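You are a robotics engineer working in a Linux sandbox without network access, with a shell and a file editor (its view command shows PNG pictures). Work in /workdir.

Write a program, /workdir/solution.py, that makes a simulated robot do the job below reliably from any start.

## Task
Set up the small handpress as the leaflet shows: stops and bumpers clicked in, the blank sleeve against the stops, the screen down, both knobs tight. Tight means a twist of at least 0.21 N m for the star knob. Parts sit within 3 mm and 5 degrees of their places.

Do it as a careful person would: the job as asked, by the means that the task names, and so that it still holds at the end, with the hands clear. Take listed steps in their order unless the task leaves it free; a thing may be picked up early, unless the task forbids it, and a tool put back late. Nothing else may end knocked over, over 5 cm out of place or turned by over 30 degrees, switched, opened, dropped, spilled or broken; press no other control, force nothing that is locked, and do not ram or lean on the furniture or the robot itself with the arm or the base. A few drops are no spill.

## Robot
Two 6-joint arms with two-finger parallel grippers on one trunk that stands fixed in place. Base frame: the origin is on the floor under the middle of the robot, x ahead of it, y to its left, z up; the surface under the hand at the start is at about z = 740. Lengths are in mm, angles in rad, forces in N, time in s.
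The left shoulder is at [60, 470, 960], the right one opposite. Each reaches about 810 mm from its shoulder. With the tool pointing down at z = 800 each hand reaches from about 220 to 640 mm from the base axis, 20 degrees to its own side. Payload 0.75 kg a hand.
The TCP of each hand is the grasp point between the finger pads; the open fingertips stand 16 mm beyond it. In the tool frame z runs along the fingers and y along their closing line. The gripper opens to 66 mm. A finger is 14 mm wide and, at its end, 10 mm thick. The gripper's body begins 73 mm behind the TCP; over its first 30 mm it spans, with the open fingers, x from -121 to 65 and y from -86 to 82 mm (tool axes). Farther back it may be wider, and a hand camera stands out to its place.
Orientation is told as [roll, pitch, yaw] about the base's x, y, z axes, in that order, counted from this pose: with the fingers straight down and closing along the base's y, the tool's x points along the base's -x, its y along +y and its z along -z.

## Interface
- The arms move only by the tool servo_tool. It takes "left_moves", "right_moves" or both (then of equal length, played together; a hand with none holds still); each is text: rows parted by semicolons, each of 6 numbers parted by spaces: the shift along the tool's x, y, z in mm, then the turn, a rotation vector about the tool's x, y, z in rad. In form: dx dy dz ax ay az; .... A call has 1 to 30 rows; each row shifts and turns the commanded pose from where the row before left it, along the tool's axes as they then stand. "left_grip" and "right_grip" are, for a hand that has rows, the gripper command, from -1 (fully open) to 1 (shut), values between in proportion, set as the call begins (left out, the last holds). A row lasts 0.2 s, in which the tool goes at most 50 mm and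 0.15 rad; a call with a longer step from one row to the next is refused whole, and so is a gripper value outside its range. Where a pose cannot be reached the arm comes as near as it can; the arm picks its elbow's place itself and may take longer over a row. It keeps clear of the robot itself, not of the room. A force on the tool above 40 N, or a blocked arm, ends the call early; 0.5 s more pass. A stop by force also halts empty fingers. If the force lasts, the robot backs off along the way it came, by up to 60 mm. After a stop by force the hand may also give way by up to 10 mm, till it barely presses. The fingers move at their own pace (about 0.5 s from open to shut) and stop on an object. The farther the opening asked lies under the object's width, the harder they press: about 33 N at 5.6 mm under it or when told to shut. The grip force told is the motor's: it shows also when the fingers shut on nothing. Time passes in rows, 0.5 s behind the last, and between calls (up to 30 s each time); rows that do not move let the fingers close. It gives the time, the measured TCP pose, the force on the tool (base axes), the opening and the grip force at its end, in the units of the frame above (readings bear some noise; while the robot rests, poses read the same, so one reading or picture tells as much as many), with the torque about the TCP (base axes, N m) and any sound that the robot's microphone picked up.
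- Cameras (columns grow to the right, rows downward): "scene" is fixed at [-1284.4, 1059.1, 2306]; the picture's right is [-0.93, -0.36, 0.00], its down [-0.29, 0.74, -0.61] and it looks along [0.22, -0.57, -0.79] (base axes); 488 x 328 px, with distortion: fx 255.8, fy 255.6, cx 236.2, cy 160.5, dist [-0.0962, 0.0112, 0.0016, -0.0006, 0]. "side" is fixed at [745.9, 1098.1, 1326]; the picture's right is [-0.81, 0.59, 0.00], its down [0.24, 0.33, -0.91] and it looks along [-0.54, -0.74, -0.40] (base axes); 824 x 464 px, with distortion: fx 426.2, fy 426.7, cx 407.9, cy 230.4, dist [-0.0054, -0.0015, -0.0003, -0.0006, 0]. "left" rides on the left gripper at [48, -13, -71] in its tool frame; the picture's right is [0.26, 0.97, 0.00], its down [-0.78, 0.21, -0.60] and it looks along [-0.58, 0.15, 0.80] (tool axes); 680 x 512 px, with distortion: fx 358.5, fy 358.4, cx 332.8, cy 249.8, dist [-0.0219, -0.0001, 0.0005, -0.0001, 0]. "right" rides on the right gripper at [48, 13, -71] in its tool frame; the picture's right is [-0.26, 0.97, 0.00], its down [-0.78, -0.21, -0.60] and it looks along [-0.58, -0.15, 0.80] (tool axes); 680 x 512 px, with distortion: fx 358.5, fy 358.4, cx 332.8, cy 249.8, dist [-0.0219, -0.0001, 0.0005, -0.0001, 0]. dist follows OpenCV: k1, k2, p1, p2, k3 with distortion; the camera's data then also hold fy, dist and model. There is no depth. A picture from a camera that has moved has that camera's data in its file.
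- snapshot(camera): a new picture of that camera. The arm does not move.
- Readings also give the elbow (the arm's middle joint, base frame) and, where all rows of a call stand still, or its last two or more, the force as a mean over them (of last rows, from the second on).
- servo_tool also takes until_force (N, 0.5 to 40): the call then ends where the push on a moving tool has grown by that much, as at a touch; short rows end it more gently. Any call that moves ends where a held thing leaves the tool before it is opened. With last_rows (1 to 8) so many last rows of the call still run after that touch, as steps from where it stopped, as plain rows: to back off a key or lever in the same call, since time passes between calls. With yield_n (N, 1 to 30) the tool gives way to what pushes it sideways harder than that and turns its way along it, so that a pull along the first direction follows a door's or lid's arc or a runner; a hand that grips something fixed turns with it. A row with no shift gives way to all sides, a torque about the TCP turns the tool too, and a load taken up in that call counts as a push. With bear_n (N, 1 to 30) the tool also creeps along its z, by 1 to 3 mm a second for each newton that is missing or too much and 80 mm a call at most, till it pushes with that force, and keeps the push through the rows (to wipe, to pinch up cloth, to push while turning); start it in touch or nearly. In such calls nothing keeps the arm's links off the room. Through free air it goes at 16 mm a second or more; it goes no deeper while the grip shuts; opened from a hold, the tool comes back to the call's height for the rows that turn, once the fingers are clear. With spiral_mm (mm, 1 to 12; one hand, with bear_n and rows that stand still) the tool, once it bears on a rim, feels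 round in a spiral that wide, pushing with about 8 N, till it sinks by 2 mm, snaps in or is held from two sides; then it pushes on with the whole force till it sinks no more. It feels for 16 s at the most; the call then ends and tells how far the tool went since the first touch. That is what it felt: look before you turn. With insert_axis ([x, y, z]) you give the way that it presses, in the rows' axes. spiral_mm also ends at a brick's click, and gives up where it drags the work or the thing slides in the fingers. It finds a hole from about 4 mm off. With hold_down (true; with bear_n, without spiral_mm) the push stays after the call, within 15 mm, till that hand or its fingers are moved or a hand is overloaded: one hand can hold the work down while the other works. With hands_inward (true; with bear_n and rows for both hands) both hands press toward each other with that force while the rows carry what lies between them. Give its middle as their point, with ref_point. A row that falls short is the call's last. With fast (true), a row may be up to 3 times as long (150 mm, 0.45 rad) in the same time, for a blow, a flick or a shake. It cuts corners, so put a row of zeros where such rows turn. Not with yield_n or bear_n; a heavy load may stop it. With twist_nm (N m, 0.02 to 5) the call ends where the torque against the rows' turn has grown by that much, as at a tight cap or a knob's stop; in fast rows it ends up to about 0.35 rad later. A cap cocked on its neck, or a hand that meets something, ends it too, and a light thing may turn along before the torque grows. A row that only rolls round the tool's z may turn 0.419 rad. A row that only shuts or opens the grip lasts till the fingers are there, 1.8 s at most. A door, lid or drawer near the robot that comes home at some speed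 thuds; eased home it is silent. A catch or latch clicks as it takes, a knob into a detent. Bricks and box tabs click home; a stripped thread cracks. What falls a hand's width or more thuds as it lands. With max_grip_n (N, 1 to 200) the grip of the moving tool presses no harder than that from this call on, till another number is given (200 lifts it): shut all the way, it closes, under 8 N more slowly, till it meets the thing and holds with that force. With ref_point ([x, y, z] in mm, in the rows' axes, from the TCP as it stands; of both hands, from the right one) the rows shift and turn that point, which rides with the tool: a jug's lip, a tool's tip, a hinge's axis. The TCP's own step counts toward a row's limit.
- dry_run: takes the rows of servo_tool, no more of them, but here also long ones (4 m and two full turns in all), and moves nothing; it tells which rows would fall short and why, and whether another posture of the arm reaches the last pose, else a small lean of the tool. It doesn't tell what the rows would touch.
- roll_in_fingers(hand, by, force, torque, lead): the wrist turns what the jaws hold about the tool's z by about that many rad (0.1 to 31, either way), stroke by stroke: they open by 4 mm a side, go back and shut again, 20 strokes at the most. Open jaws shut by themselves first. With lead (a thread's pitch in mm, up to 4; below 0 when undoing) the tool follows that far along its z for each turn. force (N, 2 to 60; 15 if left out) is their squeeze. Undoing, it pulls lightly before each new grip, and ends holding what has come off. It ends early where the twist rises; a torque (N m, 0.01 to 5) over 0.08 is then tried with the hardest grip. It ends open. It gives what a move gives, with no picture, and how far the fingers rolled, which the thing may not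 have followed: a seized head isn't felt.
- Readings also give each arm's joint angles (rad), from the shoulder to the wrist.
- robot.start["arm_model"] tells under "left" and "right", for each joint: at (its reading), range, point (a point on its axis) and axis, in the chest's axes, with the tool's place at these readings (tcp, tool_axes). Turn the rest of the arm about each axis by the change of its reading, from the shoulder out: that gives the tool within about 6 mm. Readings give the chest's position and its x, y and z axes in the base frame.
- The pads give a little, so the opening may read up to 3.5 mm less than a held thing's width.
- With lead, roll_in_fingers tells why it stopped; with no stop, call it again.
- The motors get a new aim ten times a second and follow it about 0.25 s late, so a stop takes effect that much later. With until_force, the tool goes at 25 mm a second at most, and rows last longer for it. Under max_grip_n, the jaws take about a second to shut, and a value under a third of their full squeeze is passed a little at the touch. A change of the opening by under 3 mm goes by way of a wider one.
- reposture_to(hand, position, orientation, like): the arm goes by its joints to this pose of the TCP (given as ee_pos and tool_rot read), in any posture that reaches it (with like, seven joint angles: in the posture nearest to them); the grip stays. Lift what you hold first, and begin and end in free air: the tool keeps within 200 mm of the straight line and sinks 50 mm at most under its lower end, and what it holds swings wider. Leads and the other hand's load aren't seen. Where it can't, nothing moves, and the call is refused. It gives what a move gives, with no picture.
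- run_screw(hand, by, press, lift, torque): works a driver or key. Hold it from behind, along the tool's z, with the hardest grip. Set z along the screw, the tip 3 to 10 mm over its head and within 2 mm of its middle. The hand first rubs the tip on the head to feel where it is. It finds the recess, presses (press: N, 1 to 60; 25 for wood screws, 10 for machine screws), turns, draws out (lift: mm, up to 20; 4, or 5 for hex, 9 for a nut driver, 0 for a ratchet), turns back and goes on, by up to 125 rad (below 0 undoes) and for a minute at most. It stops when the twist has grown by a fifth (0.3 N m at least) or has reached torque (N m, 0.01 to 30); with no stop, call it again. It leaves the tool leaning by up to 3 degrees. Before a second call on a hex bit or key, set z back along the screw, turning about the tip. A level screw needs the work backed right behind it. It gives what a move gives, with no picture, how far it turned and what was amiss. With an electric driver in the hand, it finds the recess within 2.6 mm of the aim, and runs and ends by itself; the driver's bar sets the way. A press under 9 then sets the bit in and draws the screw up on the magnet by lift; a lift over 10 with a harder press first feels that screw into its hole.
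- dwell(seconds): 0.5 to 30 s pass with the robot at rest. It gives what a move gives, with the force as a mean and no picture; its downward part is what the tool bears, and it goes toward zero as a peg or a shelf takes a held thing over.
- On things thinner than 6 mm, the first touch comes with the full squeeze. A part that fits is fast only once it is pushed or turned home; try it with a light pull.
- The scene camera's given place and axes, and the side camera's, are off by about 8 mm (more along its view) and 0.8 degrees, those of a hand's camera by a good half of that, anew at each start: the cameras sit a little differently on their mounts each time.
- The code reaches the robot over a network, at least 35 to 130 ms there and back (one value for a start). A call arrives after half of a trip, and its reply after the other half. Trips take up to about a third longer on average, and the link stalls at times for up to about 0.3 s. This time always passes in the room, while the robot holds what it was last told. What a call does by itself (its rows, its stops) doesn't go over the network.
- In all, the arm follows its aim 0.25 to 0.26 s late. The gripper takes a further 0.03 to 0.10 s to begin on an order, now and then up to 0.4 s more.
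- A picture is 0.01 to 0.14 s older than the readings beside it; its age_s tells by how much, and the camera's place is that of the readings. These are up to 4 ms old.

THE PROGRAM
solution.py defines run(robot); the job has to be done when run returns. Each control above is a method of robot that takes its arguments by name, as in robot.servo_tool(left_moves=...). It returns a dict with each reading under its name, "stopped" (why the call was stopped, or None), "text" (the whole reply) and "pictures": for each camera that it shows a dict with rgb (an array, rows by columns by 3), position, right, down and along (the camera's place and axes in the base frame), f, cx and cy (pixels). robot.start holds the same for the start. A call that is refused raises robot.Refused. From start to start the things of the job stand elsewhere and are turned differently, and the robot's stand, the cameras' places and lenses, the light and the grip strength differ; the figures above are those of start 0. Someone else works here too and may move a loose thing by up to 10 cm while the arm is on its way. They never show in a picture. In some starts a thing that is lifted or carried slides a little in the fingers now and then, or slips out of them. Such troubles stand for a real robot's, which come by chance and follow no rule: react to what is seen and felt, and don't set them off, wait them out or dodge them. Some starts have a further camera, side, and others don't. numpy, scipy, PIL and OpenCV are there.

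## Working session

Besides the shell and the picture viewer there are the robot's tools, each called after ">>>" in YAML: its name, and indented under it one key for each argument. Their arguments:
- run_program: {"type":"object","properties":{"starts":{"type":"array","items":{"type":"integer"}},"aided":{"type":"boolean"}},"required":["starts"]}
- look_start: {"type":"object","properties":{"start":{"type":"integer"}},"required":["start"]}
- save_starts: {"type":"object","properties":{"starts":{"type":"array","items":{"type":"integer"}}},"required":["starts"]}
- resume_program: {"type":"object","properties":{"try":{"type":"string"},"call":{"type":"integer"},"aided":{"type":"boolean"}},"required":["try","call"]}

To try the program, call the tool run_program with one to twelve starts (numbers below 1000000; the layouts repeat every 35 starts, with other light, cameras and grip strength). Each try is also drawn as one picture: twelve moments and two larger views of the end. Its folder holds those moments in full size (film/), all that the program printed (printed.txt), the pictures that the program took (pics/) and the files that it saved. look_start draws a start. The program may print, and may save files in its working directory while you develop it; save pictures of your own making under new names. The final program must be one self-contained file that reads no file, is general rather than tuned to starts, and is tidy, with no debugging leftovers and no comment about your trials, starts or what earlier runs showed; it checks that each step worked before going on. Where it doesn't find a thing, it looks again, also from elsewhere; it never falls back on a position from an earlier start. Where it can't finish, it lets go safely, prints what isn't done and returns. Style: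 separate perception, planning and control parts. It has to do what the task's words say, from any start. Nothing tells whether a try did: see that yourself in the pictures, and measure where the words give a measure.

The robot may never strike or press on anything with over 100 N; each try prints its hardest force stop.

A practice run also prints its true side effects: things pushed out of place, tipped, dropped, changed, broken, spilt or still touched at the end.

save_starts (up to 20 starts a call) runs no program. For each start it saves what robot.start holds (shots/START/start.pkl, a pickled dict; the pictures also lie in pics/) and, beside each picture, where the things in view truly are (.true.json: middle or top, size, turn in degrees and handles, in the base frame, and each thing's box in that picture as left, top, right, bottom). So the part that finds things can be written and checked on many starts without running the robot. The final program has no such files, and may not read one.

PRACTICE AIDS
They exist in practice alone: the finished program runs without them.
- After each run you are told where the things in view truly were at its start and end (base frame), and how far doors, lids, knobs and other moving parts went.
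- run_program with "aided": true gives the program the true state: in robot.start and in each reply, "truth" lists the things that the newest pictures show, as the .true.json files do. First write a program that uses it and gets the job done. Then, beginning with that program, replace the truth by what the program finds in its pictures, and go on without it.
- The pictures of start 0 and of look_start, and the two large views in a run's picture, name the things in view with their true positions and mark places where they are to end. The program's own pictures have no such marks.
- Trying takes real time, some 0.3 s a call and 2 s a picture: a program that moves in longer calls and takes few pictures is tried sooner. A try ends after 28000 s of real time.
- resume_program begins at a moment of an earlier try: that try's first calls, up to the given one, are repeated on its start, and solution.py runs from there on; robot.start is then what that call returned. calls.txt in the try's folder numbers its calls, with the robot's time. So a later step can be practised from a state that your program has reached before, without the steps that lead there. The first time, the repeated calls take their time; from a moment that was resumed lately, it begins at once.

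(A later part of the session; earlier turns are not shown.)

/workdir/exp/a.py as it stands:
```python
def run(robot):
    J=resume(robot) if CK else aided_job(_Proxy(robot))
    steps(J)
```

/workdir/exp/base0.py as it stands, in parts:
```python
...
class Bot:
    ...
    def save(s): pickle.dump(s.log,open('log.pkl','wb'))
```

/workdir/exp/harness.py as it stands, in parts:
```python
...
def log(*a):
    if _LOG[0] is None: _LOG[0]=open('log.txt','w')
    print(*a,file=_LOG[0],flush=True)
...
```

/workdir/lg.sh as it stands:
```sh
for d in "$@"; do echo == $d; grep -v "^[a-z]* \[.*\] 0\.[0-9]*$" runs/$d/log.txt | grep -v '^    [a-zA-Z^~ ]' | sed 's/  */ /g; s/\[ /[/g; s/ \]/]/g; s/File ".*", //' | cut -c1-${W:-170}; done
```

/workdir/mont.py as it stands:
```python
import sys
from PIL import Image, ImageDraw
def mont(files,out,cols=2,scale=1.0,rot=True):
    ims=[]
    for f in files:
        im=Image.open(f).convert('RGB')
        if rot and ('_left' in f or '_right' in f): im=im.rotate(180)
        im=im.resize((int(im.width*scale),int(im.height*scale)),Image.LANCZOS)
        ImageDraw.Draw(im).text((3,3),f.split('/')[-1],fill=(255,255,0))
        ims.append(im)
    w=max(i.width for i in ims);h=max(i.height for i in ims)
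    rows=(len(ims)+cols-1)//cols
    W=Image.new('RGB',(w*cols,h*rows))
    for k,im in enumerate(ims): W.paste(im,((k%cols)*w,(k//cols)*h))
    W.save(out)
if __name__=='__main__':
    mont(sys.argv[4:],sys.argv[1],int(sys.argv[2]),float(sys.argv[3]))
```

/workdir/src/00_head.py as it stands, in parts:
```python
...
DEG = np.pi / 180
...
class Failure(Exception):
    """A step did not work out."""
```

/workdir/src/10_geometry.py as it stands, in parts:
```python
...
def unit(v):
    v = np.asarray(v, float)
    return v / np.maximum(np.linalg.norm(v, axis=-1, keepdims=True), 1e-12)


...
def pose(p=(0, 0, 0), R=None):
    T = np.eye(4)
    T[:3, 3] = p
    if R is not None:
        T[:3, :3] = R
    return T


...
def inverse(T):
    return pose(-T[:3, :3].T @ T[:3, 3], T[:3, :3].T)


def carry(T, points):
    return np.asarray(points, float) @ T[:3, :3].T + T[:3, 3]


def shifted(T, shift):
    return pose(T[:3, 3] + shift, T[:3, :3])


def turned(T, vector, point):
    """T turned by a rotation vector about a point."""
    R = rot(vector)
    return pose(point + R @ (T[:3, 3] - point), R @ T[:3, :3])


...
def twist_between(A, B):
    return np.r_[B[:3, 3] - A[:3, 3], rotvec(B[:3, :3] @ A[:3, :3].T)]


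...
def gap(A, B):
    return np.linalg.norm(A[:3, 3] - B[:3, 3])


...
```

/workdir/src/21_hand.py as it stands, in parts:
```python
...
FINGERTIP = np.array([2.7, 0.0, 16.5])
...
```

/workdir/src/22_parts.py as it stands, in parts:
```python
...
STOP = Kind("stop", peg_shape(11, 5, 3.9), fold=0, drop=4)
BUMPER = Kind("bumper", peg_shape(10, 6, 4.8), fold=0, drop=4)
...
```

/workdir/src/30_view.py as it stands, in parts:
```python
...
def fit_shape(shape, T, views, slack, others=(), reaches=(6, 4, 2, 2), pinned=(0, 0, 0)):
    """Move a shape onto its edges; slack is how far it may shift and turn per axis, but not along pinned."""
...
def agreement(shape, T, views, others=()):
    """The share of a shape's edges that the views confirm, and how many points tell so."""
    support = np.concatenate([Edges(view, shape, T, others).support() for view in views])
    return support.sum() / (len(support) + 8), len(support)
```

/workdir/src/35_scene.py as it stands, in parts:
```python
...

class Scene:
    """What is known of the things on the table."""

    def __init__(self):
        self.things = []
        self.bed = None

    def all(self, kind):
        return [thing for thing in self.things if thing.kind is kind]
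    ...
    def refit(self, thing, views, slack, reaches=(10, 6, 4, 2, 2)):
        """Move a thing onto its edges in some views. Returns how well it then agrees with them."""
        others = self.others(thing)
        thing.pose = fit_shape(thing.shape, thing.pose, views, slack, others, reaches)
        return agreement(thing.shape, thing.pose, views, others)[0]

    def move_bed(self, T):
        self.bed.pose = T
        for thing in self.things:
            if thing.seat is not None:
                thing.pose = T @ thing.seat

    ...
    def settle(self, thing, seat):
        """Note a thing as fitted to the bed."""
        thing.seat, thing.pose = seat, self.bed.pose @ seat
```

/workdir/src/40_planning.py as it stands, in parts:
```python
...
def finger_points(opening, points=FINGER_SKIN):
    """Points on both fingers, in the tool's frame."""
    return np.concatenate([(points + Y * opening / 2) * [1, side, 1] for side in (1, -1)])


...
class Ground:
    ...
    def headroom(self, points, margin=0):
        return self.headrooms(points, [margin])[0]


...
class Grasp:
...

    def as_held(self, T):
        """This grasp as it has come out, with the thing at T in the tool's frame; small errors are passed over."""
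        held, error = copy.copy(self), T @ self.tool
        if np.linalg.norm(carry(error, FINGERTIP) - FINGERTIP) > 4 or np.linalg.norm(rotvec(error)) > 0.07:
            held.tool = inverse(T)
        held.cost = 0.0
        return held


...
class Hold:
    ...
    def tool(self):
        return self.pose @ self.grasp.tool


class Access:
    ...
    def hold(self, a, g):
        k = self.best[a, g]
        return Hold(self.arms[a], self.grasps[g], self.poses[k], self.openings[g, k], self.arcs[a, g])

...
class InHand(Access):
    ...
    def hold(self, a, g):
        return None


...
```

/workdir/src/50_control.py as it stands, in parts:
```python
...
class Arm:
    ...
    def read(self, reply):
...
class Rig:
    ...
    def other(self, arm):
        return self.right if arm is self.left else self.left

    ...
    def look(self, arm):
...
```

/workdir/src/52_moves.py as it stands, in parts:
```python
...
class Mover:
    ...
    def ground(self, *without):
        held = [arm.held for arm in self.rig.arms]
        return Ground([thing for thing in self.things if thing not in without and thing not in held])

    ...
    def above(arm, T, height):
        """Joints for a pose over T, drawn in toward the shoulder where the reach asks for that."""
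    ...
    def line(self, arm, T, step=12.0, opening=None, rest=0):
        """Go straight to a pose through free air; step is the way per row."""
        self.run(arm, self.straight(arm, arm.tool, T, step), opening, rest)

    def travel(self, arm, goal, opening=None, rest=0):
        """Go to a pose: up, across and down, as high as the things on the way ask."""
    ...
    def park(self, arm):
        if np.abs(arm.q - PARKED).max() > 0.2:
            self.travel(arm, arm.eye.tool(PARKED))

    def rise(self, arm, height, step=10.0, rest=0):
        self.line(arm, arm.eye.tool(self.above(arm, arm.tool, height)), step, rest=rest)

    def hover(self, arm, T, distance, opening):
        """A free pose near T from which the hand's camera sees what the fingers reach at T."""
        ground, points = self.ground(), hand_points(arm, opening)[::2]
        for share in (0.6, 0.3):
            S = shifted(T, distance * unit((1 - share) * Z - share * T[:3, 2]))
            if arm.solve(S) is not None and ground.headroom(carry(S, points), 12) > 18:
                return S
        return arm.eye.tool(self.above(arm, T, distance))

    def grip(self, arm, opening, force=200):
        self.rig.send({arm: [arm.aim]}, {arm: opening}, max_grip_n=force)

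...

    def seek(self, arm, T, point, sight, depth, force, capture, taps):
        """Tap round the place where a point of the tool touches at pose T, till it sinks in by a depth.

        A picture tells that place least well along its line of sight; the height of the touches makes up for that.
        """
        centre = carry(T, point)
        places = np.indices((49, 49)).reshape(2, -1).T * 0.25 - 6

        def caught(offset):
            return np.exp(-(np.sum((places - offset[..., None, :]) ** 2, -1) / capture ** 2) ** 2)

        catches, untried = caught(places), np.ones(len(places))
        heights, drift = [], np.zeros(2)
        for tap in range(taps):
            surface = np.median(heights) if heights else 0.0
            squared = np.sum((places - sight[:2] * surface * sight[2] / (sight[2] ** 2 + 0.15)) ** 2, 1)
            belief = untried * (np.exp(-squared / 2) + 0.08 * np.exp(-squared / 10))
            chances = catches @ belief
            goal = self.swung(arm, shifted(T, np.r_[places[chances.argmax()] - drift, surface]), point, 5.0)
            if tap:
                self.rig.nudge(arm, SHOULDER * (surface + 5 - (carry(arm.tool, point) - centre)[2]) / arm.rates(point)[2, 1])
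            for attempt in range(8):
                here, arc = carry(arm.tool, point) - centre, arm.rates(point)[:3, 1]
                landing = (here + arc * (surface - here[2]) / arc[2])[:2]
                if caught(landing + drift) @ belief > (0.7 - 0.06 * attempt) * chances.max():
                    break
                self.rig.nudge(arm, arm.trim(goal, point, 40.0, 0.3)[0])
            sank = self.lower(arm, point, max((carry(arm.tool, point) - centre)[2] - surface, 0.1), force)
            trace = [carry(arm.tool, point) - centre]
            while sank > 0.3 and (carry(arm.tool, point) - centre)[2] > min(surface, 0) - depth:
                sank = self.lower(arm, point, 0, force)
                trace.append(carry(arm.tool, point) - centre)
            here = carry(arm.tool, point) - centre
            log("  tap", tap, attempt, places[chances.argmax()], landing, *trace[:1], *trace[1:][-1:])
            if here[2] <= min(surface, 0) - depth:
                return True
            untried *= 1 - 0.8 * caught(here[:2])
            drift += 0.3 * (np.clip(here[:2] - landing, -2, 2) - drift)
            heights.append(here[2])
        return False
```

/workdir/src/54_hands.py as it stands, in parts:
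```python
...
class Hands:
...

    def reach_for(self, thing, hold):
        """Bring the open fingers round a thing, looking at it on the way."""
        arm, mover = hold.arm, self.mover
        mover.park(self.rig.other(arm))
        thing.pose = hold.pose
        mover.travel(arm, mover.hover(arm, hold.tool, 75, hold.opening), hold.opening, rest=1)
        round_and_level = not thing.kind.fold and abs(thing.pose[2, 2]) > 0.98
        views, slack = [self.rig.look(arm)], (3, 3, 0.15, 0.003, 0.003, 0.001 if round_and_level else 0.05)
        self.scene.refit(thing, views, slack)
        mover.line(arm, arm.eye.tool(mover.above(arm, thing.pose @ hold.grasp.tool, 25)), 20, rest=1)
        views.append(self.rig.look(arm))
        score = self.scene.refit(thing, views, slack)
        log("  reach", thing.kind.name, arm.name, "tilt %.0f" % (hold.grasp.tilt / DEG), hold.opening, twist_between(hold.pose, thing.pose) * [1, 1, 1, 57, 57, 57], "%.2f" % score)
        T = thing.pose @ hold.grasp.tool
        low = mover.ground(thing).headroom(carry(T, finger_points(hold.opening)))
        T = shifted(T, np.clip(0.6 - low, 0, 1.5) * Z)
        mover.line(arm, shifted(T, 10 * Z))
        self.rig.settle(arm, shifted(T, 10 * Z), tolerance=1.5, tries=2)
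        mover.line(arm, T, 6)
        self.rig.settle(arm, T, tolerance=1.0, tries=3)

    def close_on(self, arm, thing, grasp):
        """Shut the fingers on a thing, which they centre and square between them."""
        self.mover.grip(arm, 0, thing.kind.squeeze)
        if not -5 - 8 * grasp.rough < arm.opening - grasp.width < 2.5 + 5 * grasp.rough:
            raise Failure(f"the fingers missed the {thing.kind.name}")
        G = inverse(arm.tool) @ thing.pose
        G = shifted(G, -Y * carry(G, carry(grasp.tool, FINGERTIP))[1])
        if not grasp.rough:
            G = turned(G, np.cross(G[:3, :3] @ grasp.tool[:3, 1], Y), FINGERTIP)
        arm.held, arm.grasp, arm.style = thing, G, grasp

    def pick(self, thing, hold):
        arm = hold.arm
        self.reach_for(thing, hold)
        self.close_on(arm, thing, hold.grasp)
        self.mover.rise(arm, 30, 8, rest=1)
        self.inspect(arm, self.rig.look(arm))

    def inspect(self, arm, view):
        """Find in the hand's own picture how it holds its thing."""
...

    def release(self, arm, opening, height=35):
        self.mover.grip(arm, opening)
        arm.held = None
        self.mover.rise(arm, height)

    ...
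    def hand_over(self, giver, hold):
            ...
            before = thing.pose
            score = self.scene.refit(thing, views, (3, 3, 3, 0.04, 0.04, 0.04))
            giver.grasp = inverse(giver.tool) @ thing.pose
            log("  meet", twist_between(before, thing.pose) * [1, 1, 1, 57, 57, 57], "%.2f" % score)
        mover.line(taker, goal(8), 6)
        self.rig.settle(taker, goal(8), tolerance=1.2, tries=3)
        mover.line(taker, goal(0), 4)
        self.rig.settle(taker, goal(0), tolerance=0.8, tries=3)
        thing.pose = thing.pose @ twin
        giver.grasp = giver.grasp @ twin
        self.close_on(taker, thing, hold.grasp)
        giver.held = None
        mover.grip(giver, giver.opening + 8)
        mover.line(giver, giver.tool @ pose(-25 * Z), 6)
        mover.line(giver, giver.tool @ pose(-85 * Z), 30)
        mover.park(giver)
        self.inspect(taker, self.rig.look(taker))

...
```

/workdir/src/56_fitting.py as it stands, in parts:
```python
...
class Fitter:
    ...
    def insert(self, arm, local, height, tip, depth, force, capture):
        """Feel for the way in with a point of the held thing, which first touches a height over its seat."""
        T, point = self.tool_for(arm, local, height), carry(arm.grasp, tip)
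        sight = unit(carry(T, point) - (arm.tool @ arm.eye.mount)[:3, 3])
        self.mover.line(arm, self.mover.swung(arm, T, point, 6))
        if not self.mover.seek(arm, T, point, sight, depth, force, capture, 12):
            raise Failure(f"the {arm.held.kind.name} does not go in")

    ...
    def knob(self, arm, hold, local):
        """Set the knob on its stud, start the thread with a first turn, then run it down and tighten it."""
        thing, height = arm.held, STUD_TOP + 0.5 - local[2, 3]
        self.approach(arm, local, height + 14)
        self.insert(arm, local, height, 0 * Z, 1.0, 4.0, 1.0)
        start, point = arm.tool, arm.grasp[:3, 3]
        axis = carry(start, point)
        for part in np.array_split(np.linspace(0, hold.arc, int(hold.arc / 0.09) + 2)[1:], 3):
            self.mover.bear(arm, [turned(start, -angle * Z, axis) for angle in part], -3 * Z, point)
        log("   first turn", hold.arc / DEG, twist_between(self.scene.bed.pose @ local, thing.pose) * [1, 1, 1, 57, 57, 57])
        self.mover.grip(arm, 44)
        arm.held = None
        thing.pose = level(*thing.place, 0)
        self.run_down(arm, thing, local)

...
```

```bash
cd /workdir; bash lg.sh 041_start5
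```

```text
== 041_start5
CHECKPOINT s6 258 351.4
leg sleeve [455.94 -408.84 758.51] 1.5 t 352
 reach sleeve right tilt -20 66.0 [-0.72 -0.04 -0.03 0. 0.05 0.07] 0.87
 inhand [-0.08 -0.18 -0.08 0.02 0.01 -0.08] 0.77 32 open 43.4
leg sleeve [454.4 -408.8 787.07] 1.3 held t 368
 inhand [0.26 -0.06 0.13 -0.07 -0.04 -0.04] 0.80 34 open 43.4
 bed [-0.36 -0.35 0.19 0.01 0.01 -0.29] 0.66
 sleeve [-5.27 5.37 -0.28 -0.01 -0.01 -0.18] 0.87
 slid [-7.38 9.36 -0.2]
 sleeve [-0.07 -0.13 -0.03 -0.07 0.12 0.] 0.83
CHECKPOINT s7 294 409.9
leg screen [495.85 379.61 757.55] 0.4 t 410
 reach screen left tilt 0 52.0 [-0.16 -0.4 -0.02 -0.11 -0.07 -0.03] 0.81
 inhand [0.51 0.17 0.21 0.29 -0.15 -0.02] 0.74 53 open 21.4
leg screen [493.06 380.23 783.64] 0.2 held t 423
 inhand [-0.35 0.05 -0.17 -0.02 0.19 0.02] 0.79 53 open 21.4
 bed [0. 0. -0.59 0.06 0.07 -0.] 0.00
 screen [0.14 0.22 -1.04 0.61 0.21 0.07] 0.79
 tap 0 0 [0. 0.] [0.8 0.19] [-0.02 2.21 -6.22]
 screen left -0.4325507752997737 [-0.07 1.74 -0.43 0.73 0.48 -0.06]
CHECKPOINT s8 319 443.8
leg jaw [407.93 -260.87 751.38] 3.3 staged t 444
 reach jaw right tilt -5 66.0 [-0.59 -0.52 -0.06 -0.04 -0.02 0.08] 0.66
 inhand [-1.44 -0.26 -0.82 -0.12 0.74 0.17] 0.49 106 open 41.0
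leg jaw [407.72 -260.86 780.79] 3.1 held staged t 459
 inhand [0.09 -0.01 -0.04 -0.13 0.79 -0.09] 0.58 106 open 41.0
 bed [-0.25 0.26 0.03 -0. -0.01 0.12] 0.59
 set [0.09 -1.37 0.07 -0.11 -0.55 0.11]
leg jaw [316.97 -42.15 795.9] 0.9 t 470
 reach jaw left tilt 30 66.0 [0.01 1.73 -0.03 -0.27 -0.01 0.09] 0.78
 inhand [-1.5 0.36 -0.68 0.15 0.93 0.42] 0.68 70 open 41.2
leg jaw [318.07 -36.86 820.28] 0.5 held t 488
 inhand [0.18 -0.04 0.14 0.14 -0.68 -0.11] 0.65 70 open 41.2
 bed [0.12 0.47 0.09 0.02 -0. -0.14] 0.60
 tap 0 0 [0. 0.] [-0.47 0.59] [-0.29 0.67 -2.86] [-0.18 0.78 -6.69]
 jaw left 1.2821955763080268 [1.08 -0.82 1.28 -1.02 0.85 0.59]
CHECKPOINT s9 360 505.6
leg jaw [478.62 -477.94 743.49] 4.1 staged t 506
 reach jaw right tilt -10 66.0 [0.17 -0.1 -0.14 0.03 0.01 0.09] 0.83
 inhand [-0.29 -0.18 -0.13 -0.11 0.17 -0.24] 0.68 52 open 40.8
leg jaw [479.25 -469.59 770.2] 3.7 held staged t 522
 inhand [0.01 -0.12 0.01 -0.06 -0.26 -0.16] 0.65 52 open 40.8
 bed [-0.19 -0.87 -0.27 -0.01 -0. -0.04] 0.81
 set [0.21 -0.17 -0.07 0.56 0.13 -0.07]
leg jaw [261.67 27.23 795.7] 1.4 t 536
 reach jaw right tilt 40 66.0 [0.32 0.59 -0.08 -0.01 -0.31 -0.01] 0.80
 inhand [-0.23 -0.34 -0.14 -0.03 -0.57 -0.53] 0.68 67 open 40.8
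leg jaw [262.27 25.19 822.74] 0.8 held t 550
 inhand [0.04 0.02 0.05 0.24 0.11 0.09] 0.72 67 open 40.8
 bed [-0.32 -0.73 0.27 -0.04 -0.03 0.55] 0.62
 tap 0 2 [0. 0.] [-0.75 -0.79] [-1.16 -0.92 0.27] [2.77 -0.55 -6.27]
 jaw left 0.9750499030201354 [2.31 -0.43 0.98 1.6 1.31 -0.72]
CHECKPOINT s10 409 573.2
leg knob [352.05 -349.82 747.43] 4.4 staged t 573
 reach knob right tilt -10 61.5 [-0.01 -0.27 -0.07 -0. 0.01 0.] 0.62
 inhand [0.17 -0.13 0.01 -0.04 -0.21 0.22] 0.75 49 open 30.6
leg knob [355.07 -351.59 780.94] 4.2 held staged t 590
 inhand [-0.01 -0.04 -0.03 -0.03 -0.05 0.08] 0.71 49 open 30.6
 bed [0.67 1.26 -0.12 0.03 0.04 -0.52] 0.78
 set [0.62 -0.83 -0.51 0.02 -0.21 0.04]
leg knob [264.32 -33.46 795.89] 2.1 t 602
 reach knob left tilt 40 61.5 [-2.34 1.67 0. 0.01 0.01 -0.] 0.23
 inhand [-1.01 0.09 -0.46 -0.02 -0.08 0.25] 0.21 44 open 29.8
leg knob [261.76 -34.87 824.6] 1.4 held t 623
 inhand [-1.27 -0.03 -0.56 0.01 0.07 -0.] 0.27 44 open 29.8
 bed [0.57 0.23 -0.03 0.01 -0. -0.02] 0.35
 tap 0 0 [0. 0.] [0.33 0.06] [0.38 -0.69 1.5] [0.17 -0.74 1.43]
 tap 1 1 [-1.25 -0.5] [-0.71 -0.02] [-0.74 -0.84 1.47] [-0.57 -1.04 1.42]
 tap 2 1 [-1.5 0.] [-0.85 0.01] [-0.76 -0.97 1.08] [-0.61 -1.07 1.2]
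 tap 3 1 [-1.5 0.] [-2.31 1.12] [-1.77 0.75 1.38] [-1.79 0.71 1.21]
 tap 4 1 [-2. -0.75] [-2.11 0.27] [-2. 0.59 1.58] [-2.17 0.59 1.51]
 tap 5 3 [-2. -1.] [-2.45 -0.83] [-2.03 -0.98 2.41] [-1.77 -1.06 2.39]
 tap 6 1 [-0.5 0.5] [-1.02 1.37] [-1.96 0.33 2.53] [-2.09 0.32 2.57]
 tap 7 2 [-0.25 0.5] [0.11 1.58] [0.05 1.14 3.81] [-0.75 0.88 3.23]
 tap 8 3 [-1.5 -2.25] [-1.04 -2.35] [-0.52 -3.23 4.2] [-0.32 -3.42 4.05]
 tap 9 1 [-1.75 -2.] [-2.37 -0.65] [-1.95 -1.25 4.2] [-2.13 -1.34 4.33]
 tap 10 0 [-1.5 -2.5] [-2.85 -0.45] [-2.11 -1.5 4.22] [-1.99 -1.61 4.26]
 tap 11 1 [-3.25 -0.75] [-3.89 0.1] [-3.54 -0.88 4.32] [-3.64 -0.92 4.27]
Traceback (most recent call last):
<run_path>.Failure: the knob does not go in
```

```bash
cd /workdir; ls runs/041_start5/*.jpg | tail -8 | tr '\n' ' '; python3 mont.py v/a.png 2 0.7 $(ls runs/041_start5/*.jpg | tail -5 | grep -v 029xx | sed -n '1p;3p;4p;5p')
```

```text
runs/041_start5/o023_jaw.jpg runs/041_start5/o024_bed.jpg runs/041_start5/o025_knob.jpg runs/041_start5/o026_knob.jpg runs/041_start5/o027_bed.jpg runs/041_start5/o028_knob.jpg runs/041_start5/o029_knob.jpg runs/041_start5/o030_bed.jpg 
```

View /workdir/v/a.png

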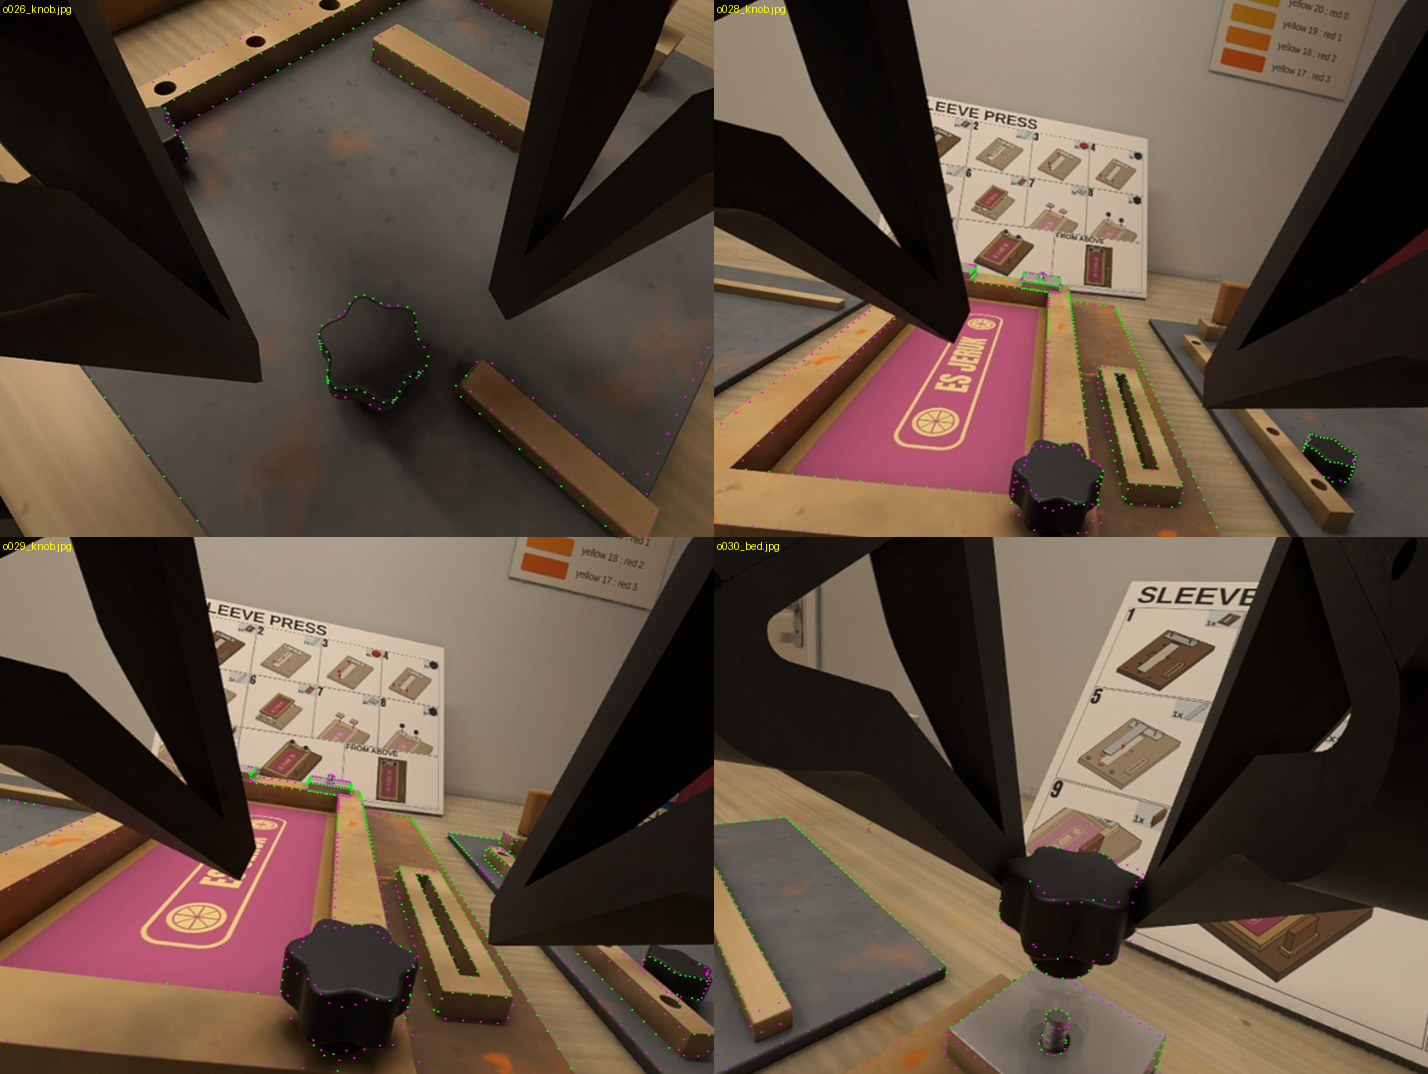

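```bash
cd /workdir; ls runs/041_start5/film | tr '\n' ' '; python3 -c "
from PIL import Image
im=Image.open('runs/041_start5/film.png'); print(im.size); w,h=im.size; im.crop((0,int(h*.55),w,h)).save('v/a.png')"
```

```text
00_29s.png 01_52s.png 02_75s.png 03_110s.png 04_138s.png 05_174s.png 06_218s.png 07_271s.png 08_336s.png 09_465s.png 10_580s.png 11_702s.png (1280, 1000)
```

View /workdir/v/a.png

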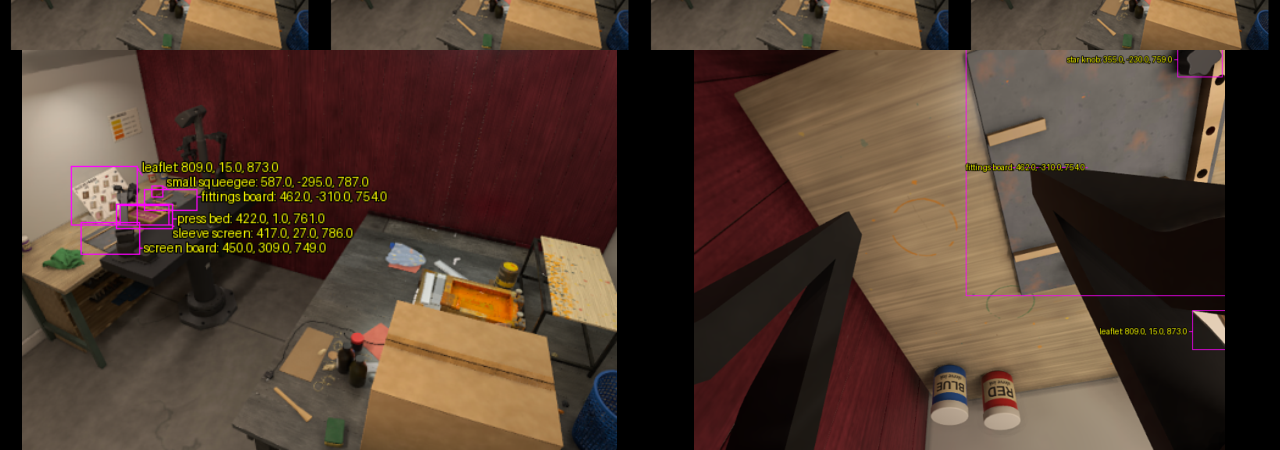

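```bash
cd /workdir; python3 - <<'E'
p='src/40_planning.py'; s=open(p).read()
s=s.replace('''    def as_held(self, T):''','''    def on_twin(self, T):
        """This grasp on a twin of the thing, whose pose in the thing's frame is T."""
        grasp = copy.copy(self)
        grasp.tool = T @ self.tool
        return grasp

    def as_held(self, T):''')
open(p,'w').write(s)

p='src/52_moves.py'; s=open(p).read()
s=s.replace("for share in (0.6, 0.3):","for share in (1.0, 0.6, 0.3):")
s=s.replace("def seek(self, arm, T, point, sight, depth, force, capture, taps):","def seek(self, arm, T, point, sight, depth, force, capture, taps):")
s=s.replace('''height of the touches makes up for that.
''','''height of the touches makes up for that.
        Where the depth is slight, the first tap goes beside the place, to feel how high the rim is.
''')
s=s.replace('''            belief = untried * (np.exp(-squared / 2) + 0.08 * np.exp(-squared / 10))
''','''            belief = untried * (np.exp(-squared / 2) + 0.08 * np.exp(-squared / 10))
            probing = depth < 2 and not heights
            if probing:
                belief = np.exp(-np.sum((places - 3 * T[:2, 1]) ** 2, 1) / 2)
''')
s=s.replace("if here[2] <= min(surface, 0) - depth:\n                return True","if here[2] <= floor and not probing:\n                return True")
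s=s.replace("            while sank > 0.3 and (carry(arm.tool, point) - centre)[2] > min(surface, 0) - depth:","            while sank > 0.3 and (carry(arm.tool, point) - centre)[2] > floor:")
s=s.replace("            squared = np.sum((places - sight","            floor = surface - depth\n            squared = np.sum((places - sight")
open(p,'w').write(s)

p='src/54_hands.py'; s=open(p).read()
a=s.index('    def reach_for'); b=s.index('    def release(')
s=s[:a]+'''    def reach_for(self, thing, hold):
        """Bring the open fingers round a thing, looking at it on the way. Returns their grasp on it."""
        arm, mover, grasp = hold.arm, self.mover, hold.grasp.on_twin(inverse(thing.pose) @ hold.pose)
        mover.park(self.rig.other(arm))
        mover.travel(arm, mover.hover(arm, hold.tool, 75, hold.opening), hold.opening, rest=1)
        views, before = [self.rig.look(arm)], thing.pose
        self.scene.refit_resting(thing, views)
        mover.line(arm, arm.eye.tool(mover.above(arm, thing.pose @ grasp.tool, 25)), 20, rest=1)
        views.append(self.rig.look(arm))
        score = self.scene.refit_resting(thing, views)
        log("  reach", thing.kind.name, arm.name, "tilt %.0f" % (grasp.tilt / DEG), hold.opening, twist_between(before, thing.pose) * [1, 1, 1, 57, 57, 57], "%.2f" % score)
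        T = thing.pose @ grasp.tool
        low = mover.ground(thing).headroom(carry(T, finger_points(hold.opening)))
        T = shifted(T, np.clip(0.6 - low, 0, 1.5) * Z)
        mover.line(arm, shifted(T, 10 * Z))
        self.rig.settle(arm, shifted(T, 10 * Z), tolerance=1.5, tries=2)
        mover.line(arm, T, 6)
        self.rig.settle(arm, T, tolerance=1.0, tries=3)
        return grasp

    def close_on(self, arm, thing, grasp):
        """Shut the fingers on a thing, which they centre and square between them."""
        self.mover.grip(arm, 0, thing.kind.squeeze)
        if not -5 - 8 * grasp.rough < arm.opening - grasp.width < 2.5 + 5 * grasp.rough:
            raise Failure(f"the fingers missed the {thing.kind.name}")
        G = inverse(arm.tool) @ thing.pose
        G = shifted(G, -Y * carry(G, carry(grasp.tool, FINGERTIP))[1])
        if not grasp.rough:
            G = turned(G, np.cross(G[:3, :3] @ grasp.tool[:3, 1], Y), FINGERTIP)
        arm.held, arm.grasp, arm.style = thing, G, grasp

    def pick(self, thing, hold):
        arm = hold.arm
        self.close_on(arm, thing, self.reach_for(thing, hold))
        self.mover.rise(arm, 30, 8, rest=1)
        self.inspect(arm, self.rig.look(arm))

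    def inspect(self, arm, view):
        """Find in the hand's own picture how it holds its thing."""
        G, score = fit_in_hand(arm.held.kind, arm.grasp, view, arm.style.rough)
        log("  inhand", twist_between(arm.grasp, G) * [1, 1, 1, 57, 57, 57], "%.2f" % score, "open", arm.opening)
        arm.grasp, arm.held.pose = G, arm.tool @ G

'''+s[b:]
s=s.replace('''        thing.pose = thing.pose @ twin
        giver.grasp = giver.grasp @ twin
        self.close_on(taker, thing, hold.grasp)''','''        self.close_on(taker, thing, hold.grasp.on_twin(twin))''')
open(p,'w').write(s)

p='src/35_scene.py'; s=open(p).read()
s=s.replace('''class Scene:''','''def fit_in_hand(kind, G, view, rough):
    """The pose of a held thing in the tool's frame, starting from G, and how well the hand's picture confirms it."""
    own = copy.copy(view)
    own.pose = view.eye.mount
    pivot = 0.05 if kind.fold else 0.01
    slack = (2, 2, 2, 0.1, 0.1, 0.2) if rough else (2, 0.3, 2, 0.01, pivot, 0.02)
    best = fit_shape(kind.shape, G, [own], slack, (), (10, 6, 4, 2, 2), unit(FINGERTIP - own.origin))
    score = agreement(kind.shape, best, [own])[0]
    if score > 0.55 and gap(best, G) < 1.5:
        return best, score
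    down, slipped = -view.tool[2, :3] * [1, 0, 1], []
    for angle, way, aside in itertools.product((0, -0.15, 0.15, -0.35, 0.35, -0.6, 0.6), (-3, 0, 3, 7), (0, -4, 4)):
        start = shifted(turned(G, angle * Y, FINGERTIP - 4 * Z), way * down + aside * np.cross(down, Y))
        T = fit_shape(kind.shape, start, [own], (2, 0.3, 2, 0.01, 0.1, 0.02), (), (8, 4, 2))
        slipped.append((agreement(kind.shape, T, [own])[0] - 0.08 - 0.08 * abs(angle) - 0.004 * gap(T, G), T))
    merit, T = max(slipped, key=lambda pair: pair[0])
    return (T, merit + 0.08) if merit > score else (best, score)


class Scene:''')
s=s.replace('''    def move_bed(''','''    def refit_resting(self, thing, views):
        """Refit a thing that can only have slid or turned on what it lies on."""
        smooth = thing.kind in (STOP, BUMPER) and abs(thing.pose[2, 2]) > 0.98
        return self.refit(thing, views, (3, 3, 0.15, 0.003, 0.003, 0.001 if smooth else 0.06))

    def move_bed(''')
open(p,'w').write(s)

p='src/56_fitting.py'; s=open(p).read()
s=s.replace("self.insert(arm, local, height, 0 * Z, 1.0, 4.0, 1.0)","self.insert(arm, local, height, 0 * Z, 0.9, 3.0, 1.0)")
open(p,'w').write(s)
E
./build.sh exp/a.py /workdir/runs/041_start5/s10.pkl 409; sed -n '407,411p' runs/041_start5/calls.txt
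```

```text
407 570.8 s servo_tool
408 571.8 s servo_tool
409 573.2 s servo_tool
410 578.0 s servo_tool
411 578.0 s snapshot
```

```bash
cd /workdir && ls && wc -l src/*.py exp/*.py
```

```text
build.sh
crop.py
exp
lg.sh
mont.py
pall.sh
pics
runs
shots
solution.py
src
start0
tr.sh
v
    28 src/00_head.py
   163 src/10_geometry.py
    83 src/20_shapes.py
    21 src/21_hand.py
   136 src/22_parts.py
   165 src/30_view.py
   172 src/31_calib.py
    72 src/35_scene.py
   408 src/40_planning.py
   213 src/50_control.py
   175 src/52_moves.py
   134 src/54_hands.py
   221 src/56_fitting.py
   101 src/60_job.py
     3 exp/a.py
    53 exp/al.py
    14 exp/al2.py
    12 exp/an2.py
    33 exp/armerr.py
    48 exp/base0.py
    26 exp/cal1.py
     3 exp/dev.py
    30 exp/e1.py
    29 exp/e2.py
    22 exp/fing.py
    35 exp/fing2.py
    34 exp/fitp.py
    17 exp/fr.py
    21 exp/g_bed.py
    22 exp/g_jaw.py
    36 exp/g_parts.py
    17 exp/g_sq.py
    30 exp/g_tray.py
    75 exp/harness.py
    14 exp/hv.py
    39 exp/lab.py
    14 exp/lay.py
     6 exp/lay2.py
     5 exp/lay3.py
    15 exp/pl1.py
    25 exp/pl2.py
    22 exp/pl3.py
    14 exp/pl4.py
    13 exp/sag.py
    66 exp/sfm.py
    14 exp/stiff.py
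    40 exp/sv.py
    23 exp/t1.py
    13 exp/t10.py
     4 exp/t11.py
     9 exp/t12.py
    11 exp/t13.py
    14 exp/t14.py
     8 exp/t15.py
    10 exp/t16.py
    20 exp/t17.py
    17 exp/t18.py
    21 exp/t19.py
    15 exp/t2.py
    21 exp/t20.py
     5 exp/t3.py
    15 exp/t4.py
    29 exp/t5.py
    20 exp/t6.py
    23 exp/t7.py
    19 exp/t8.py
     9 exp/t9.py
    14 exp/tq.py
    17 exp/tq2.py
    16 exp/tq3.py
  3292 total
```

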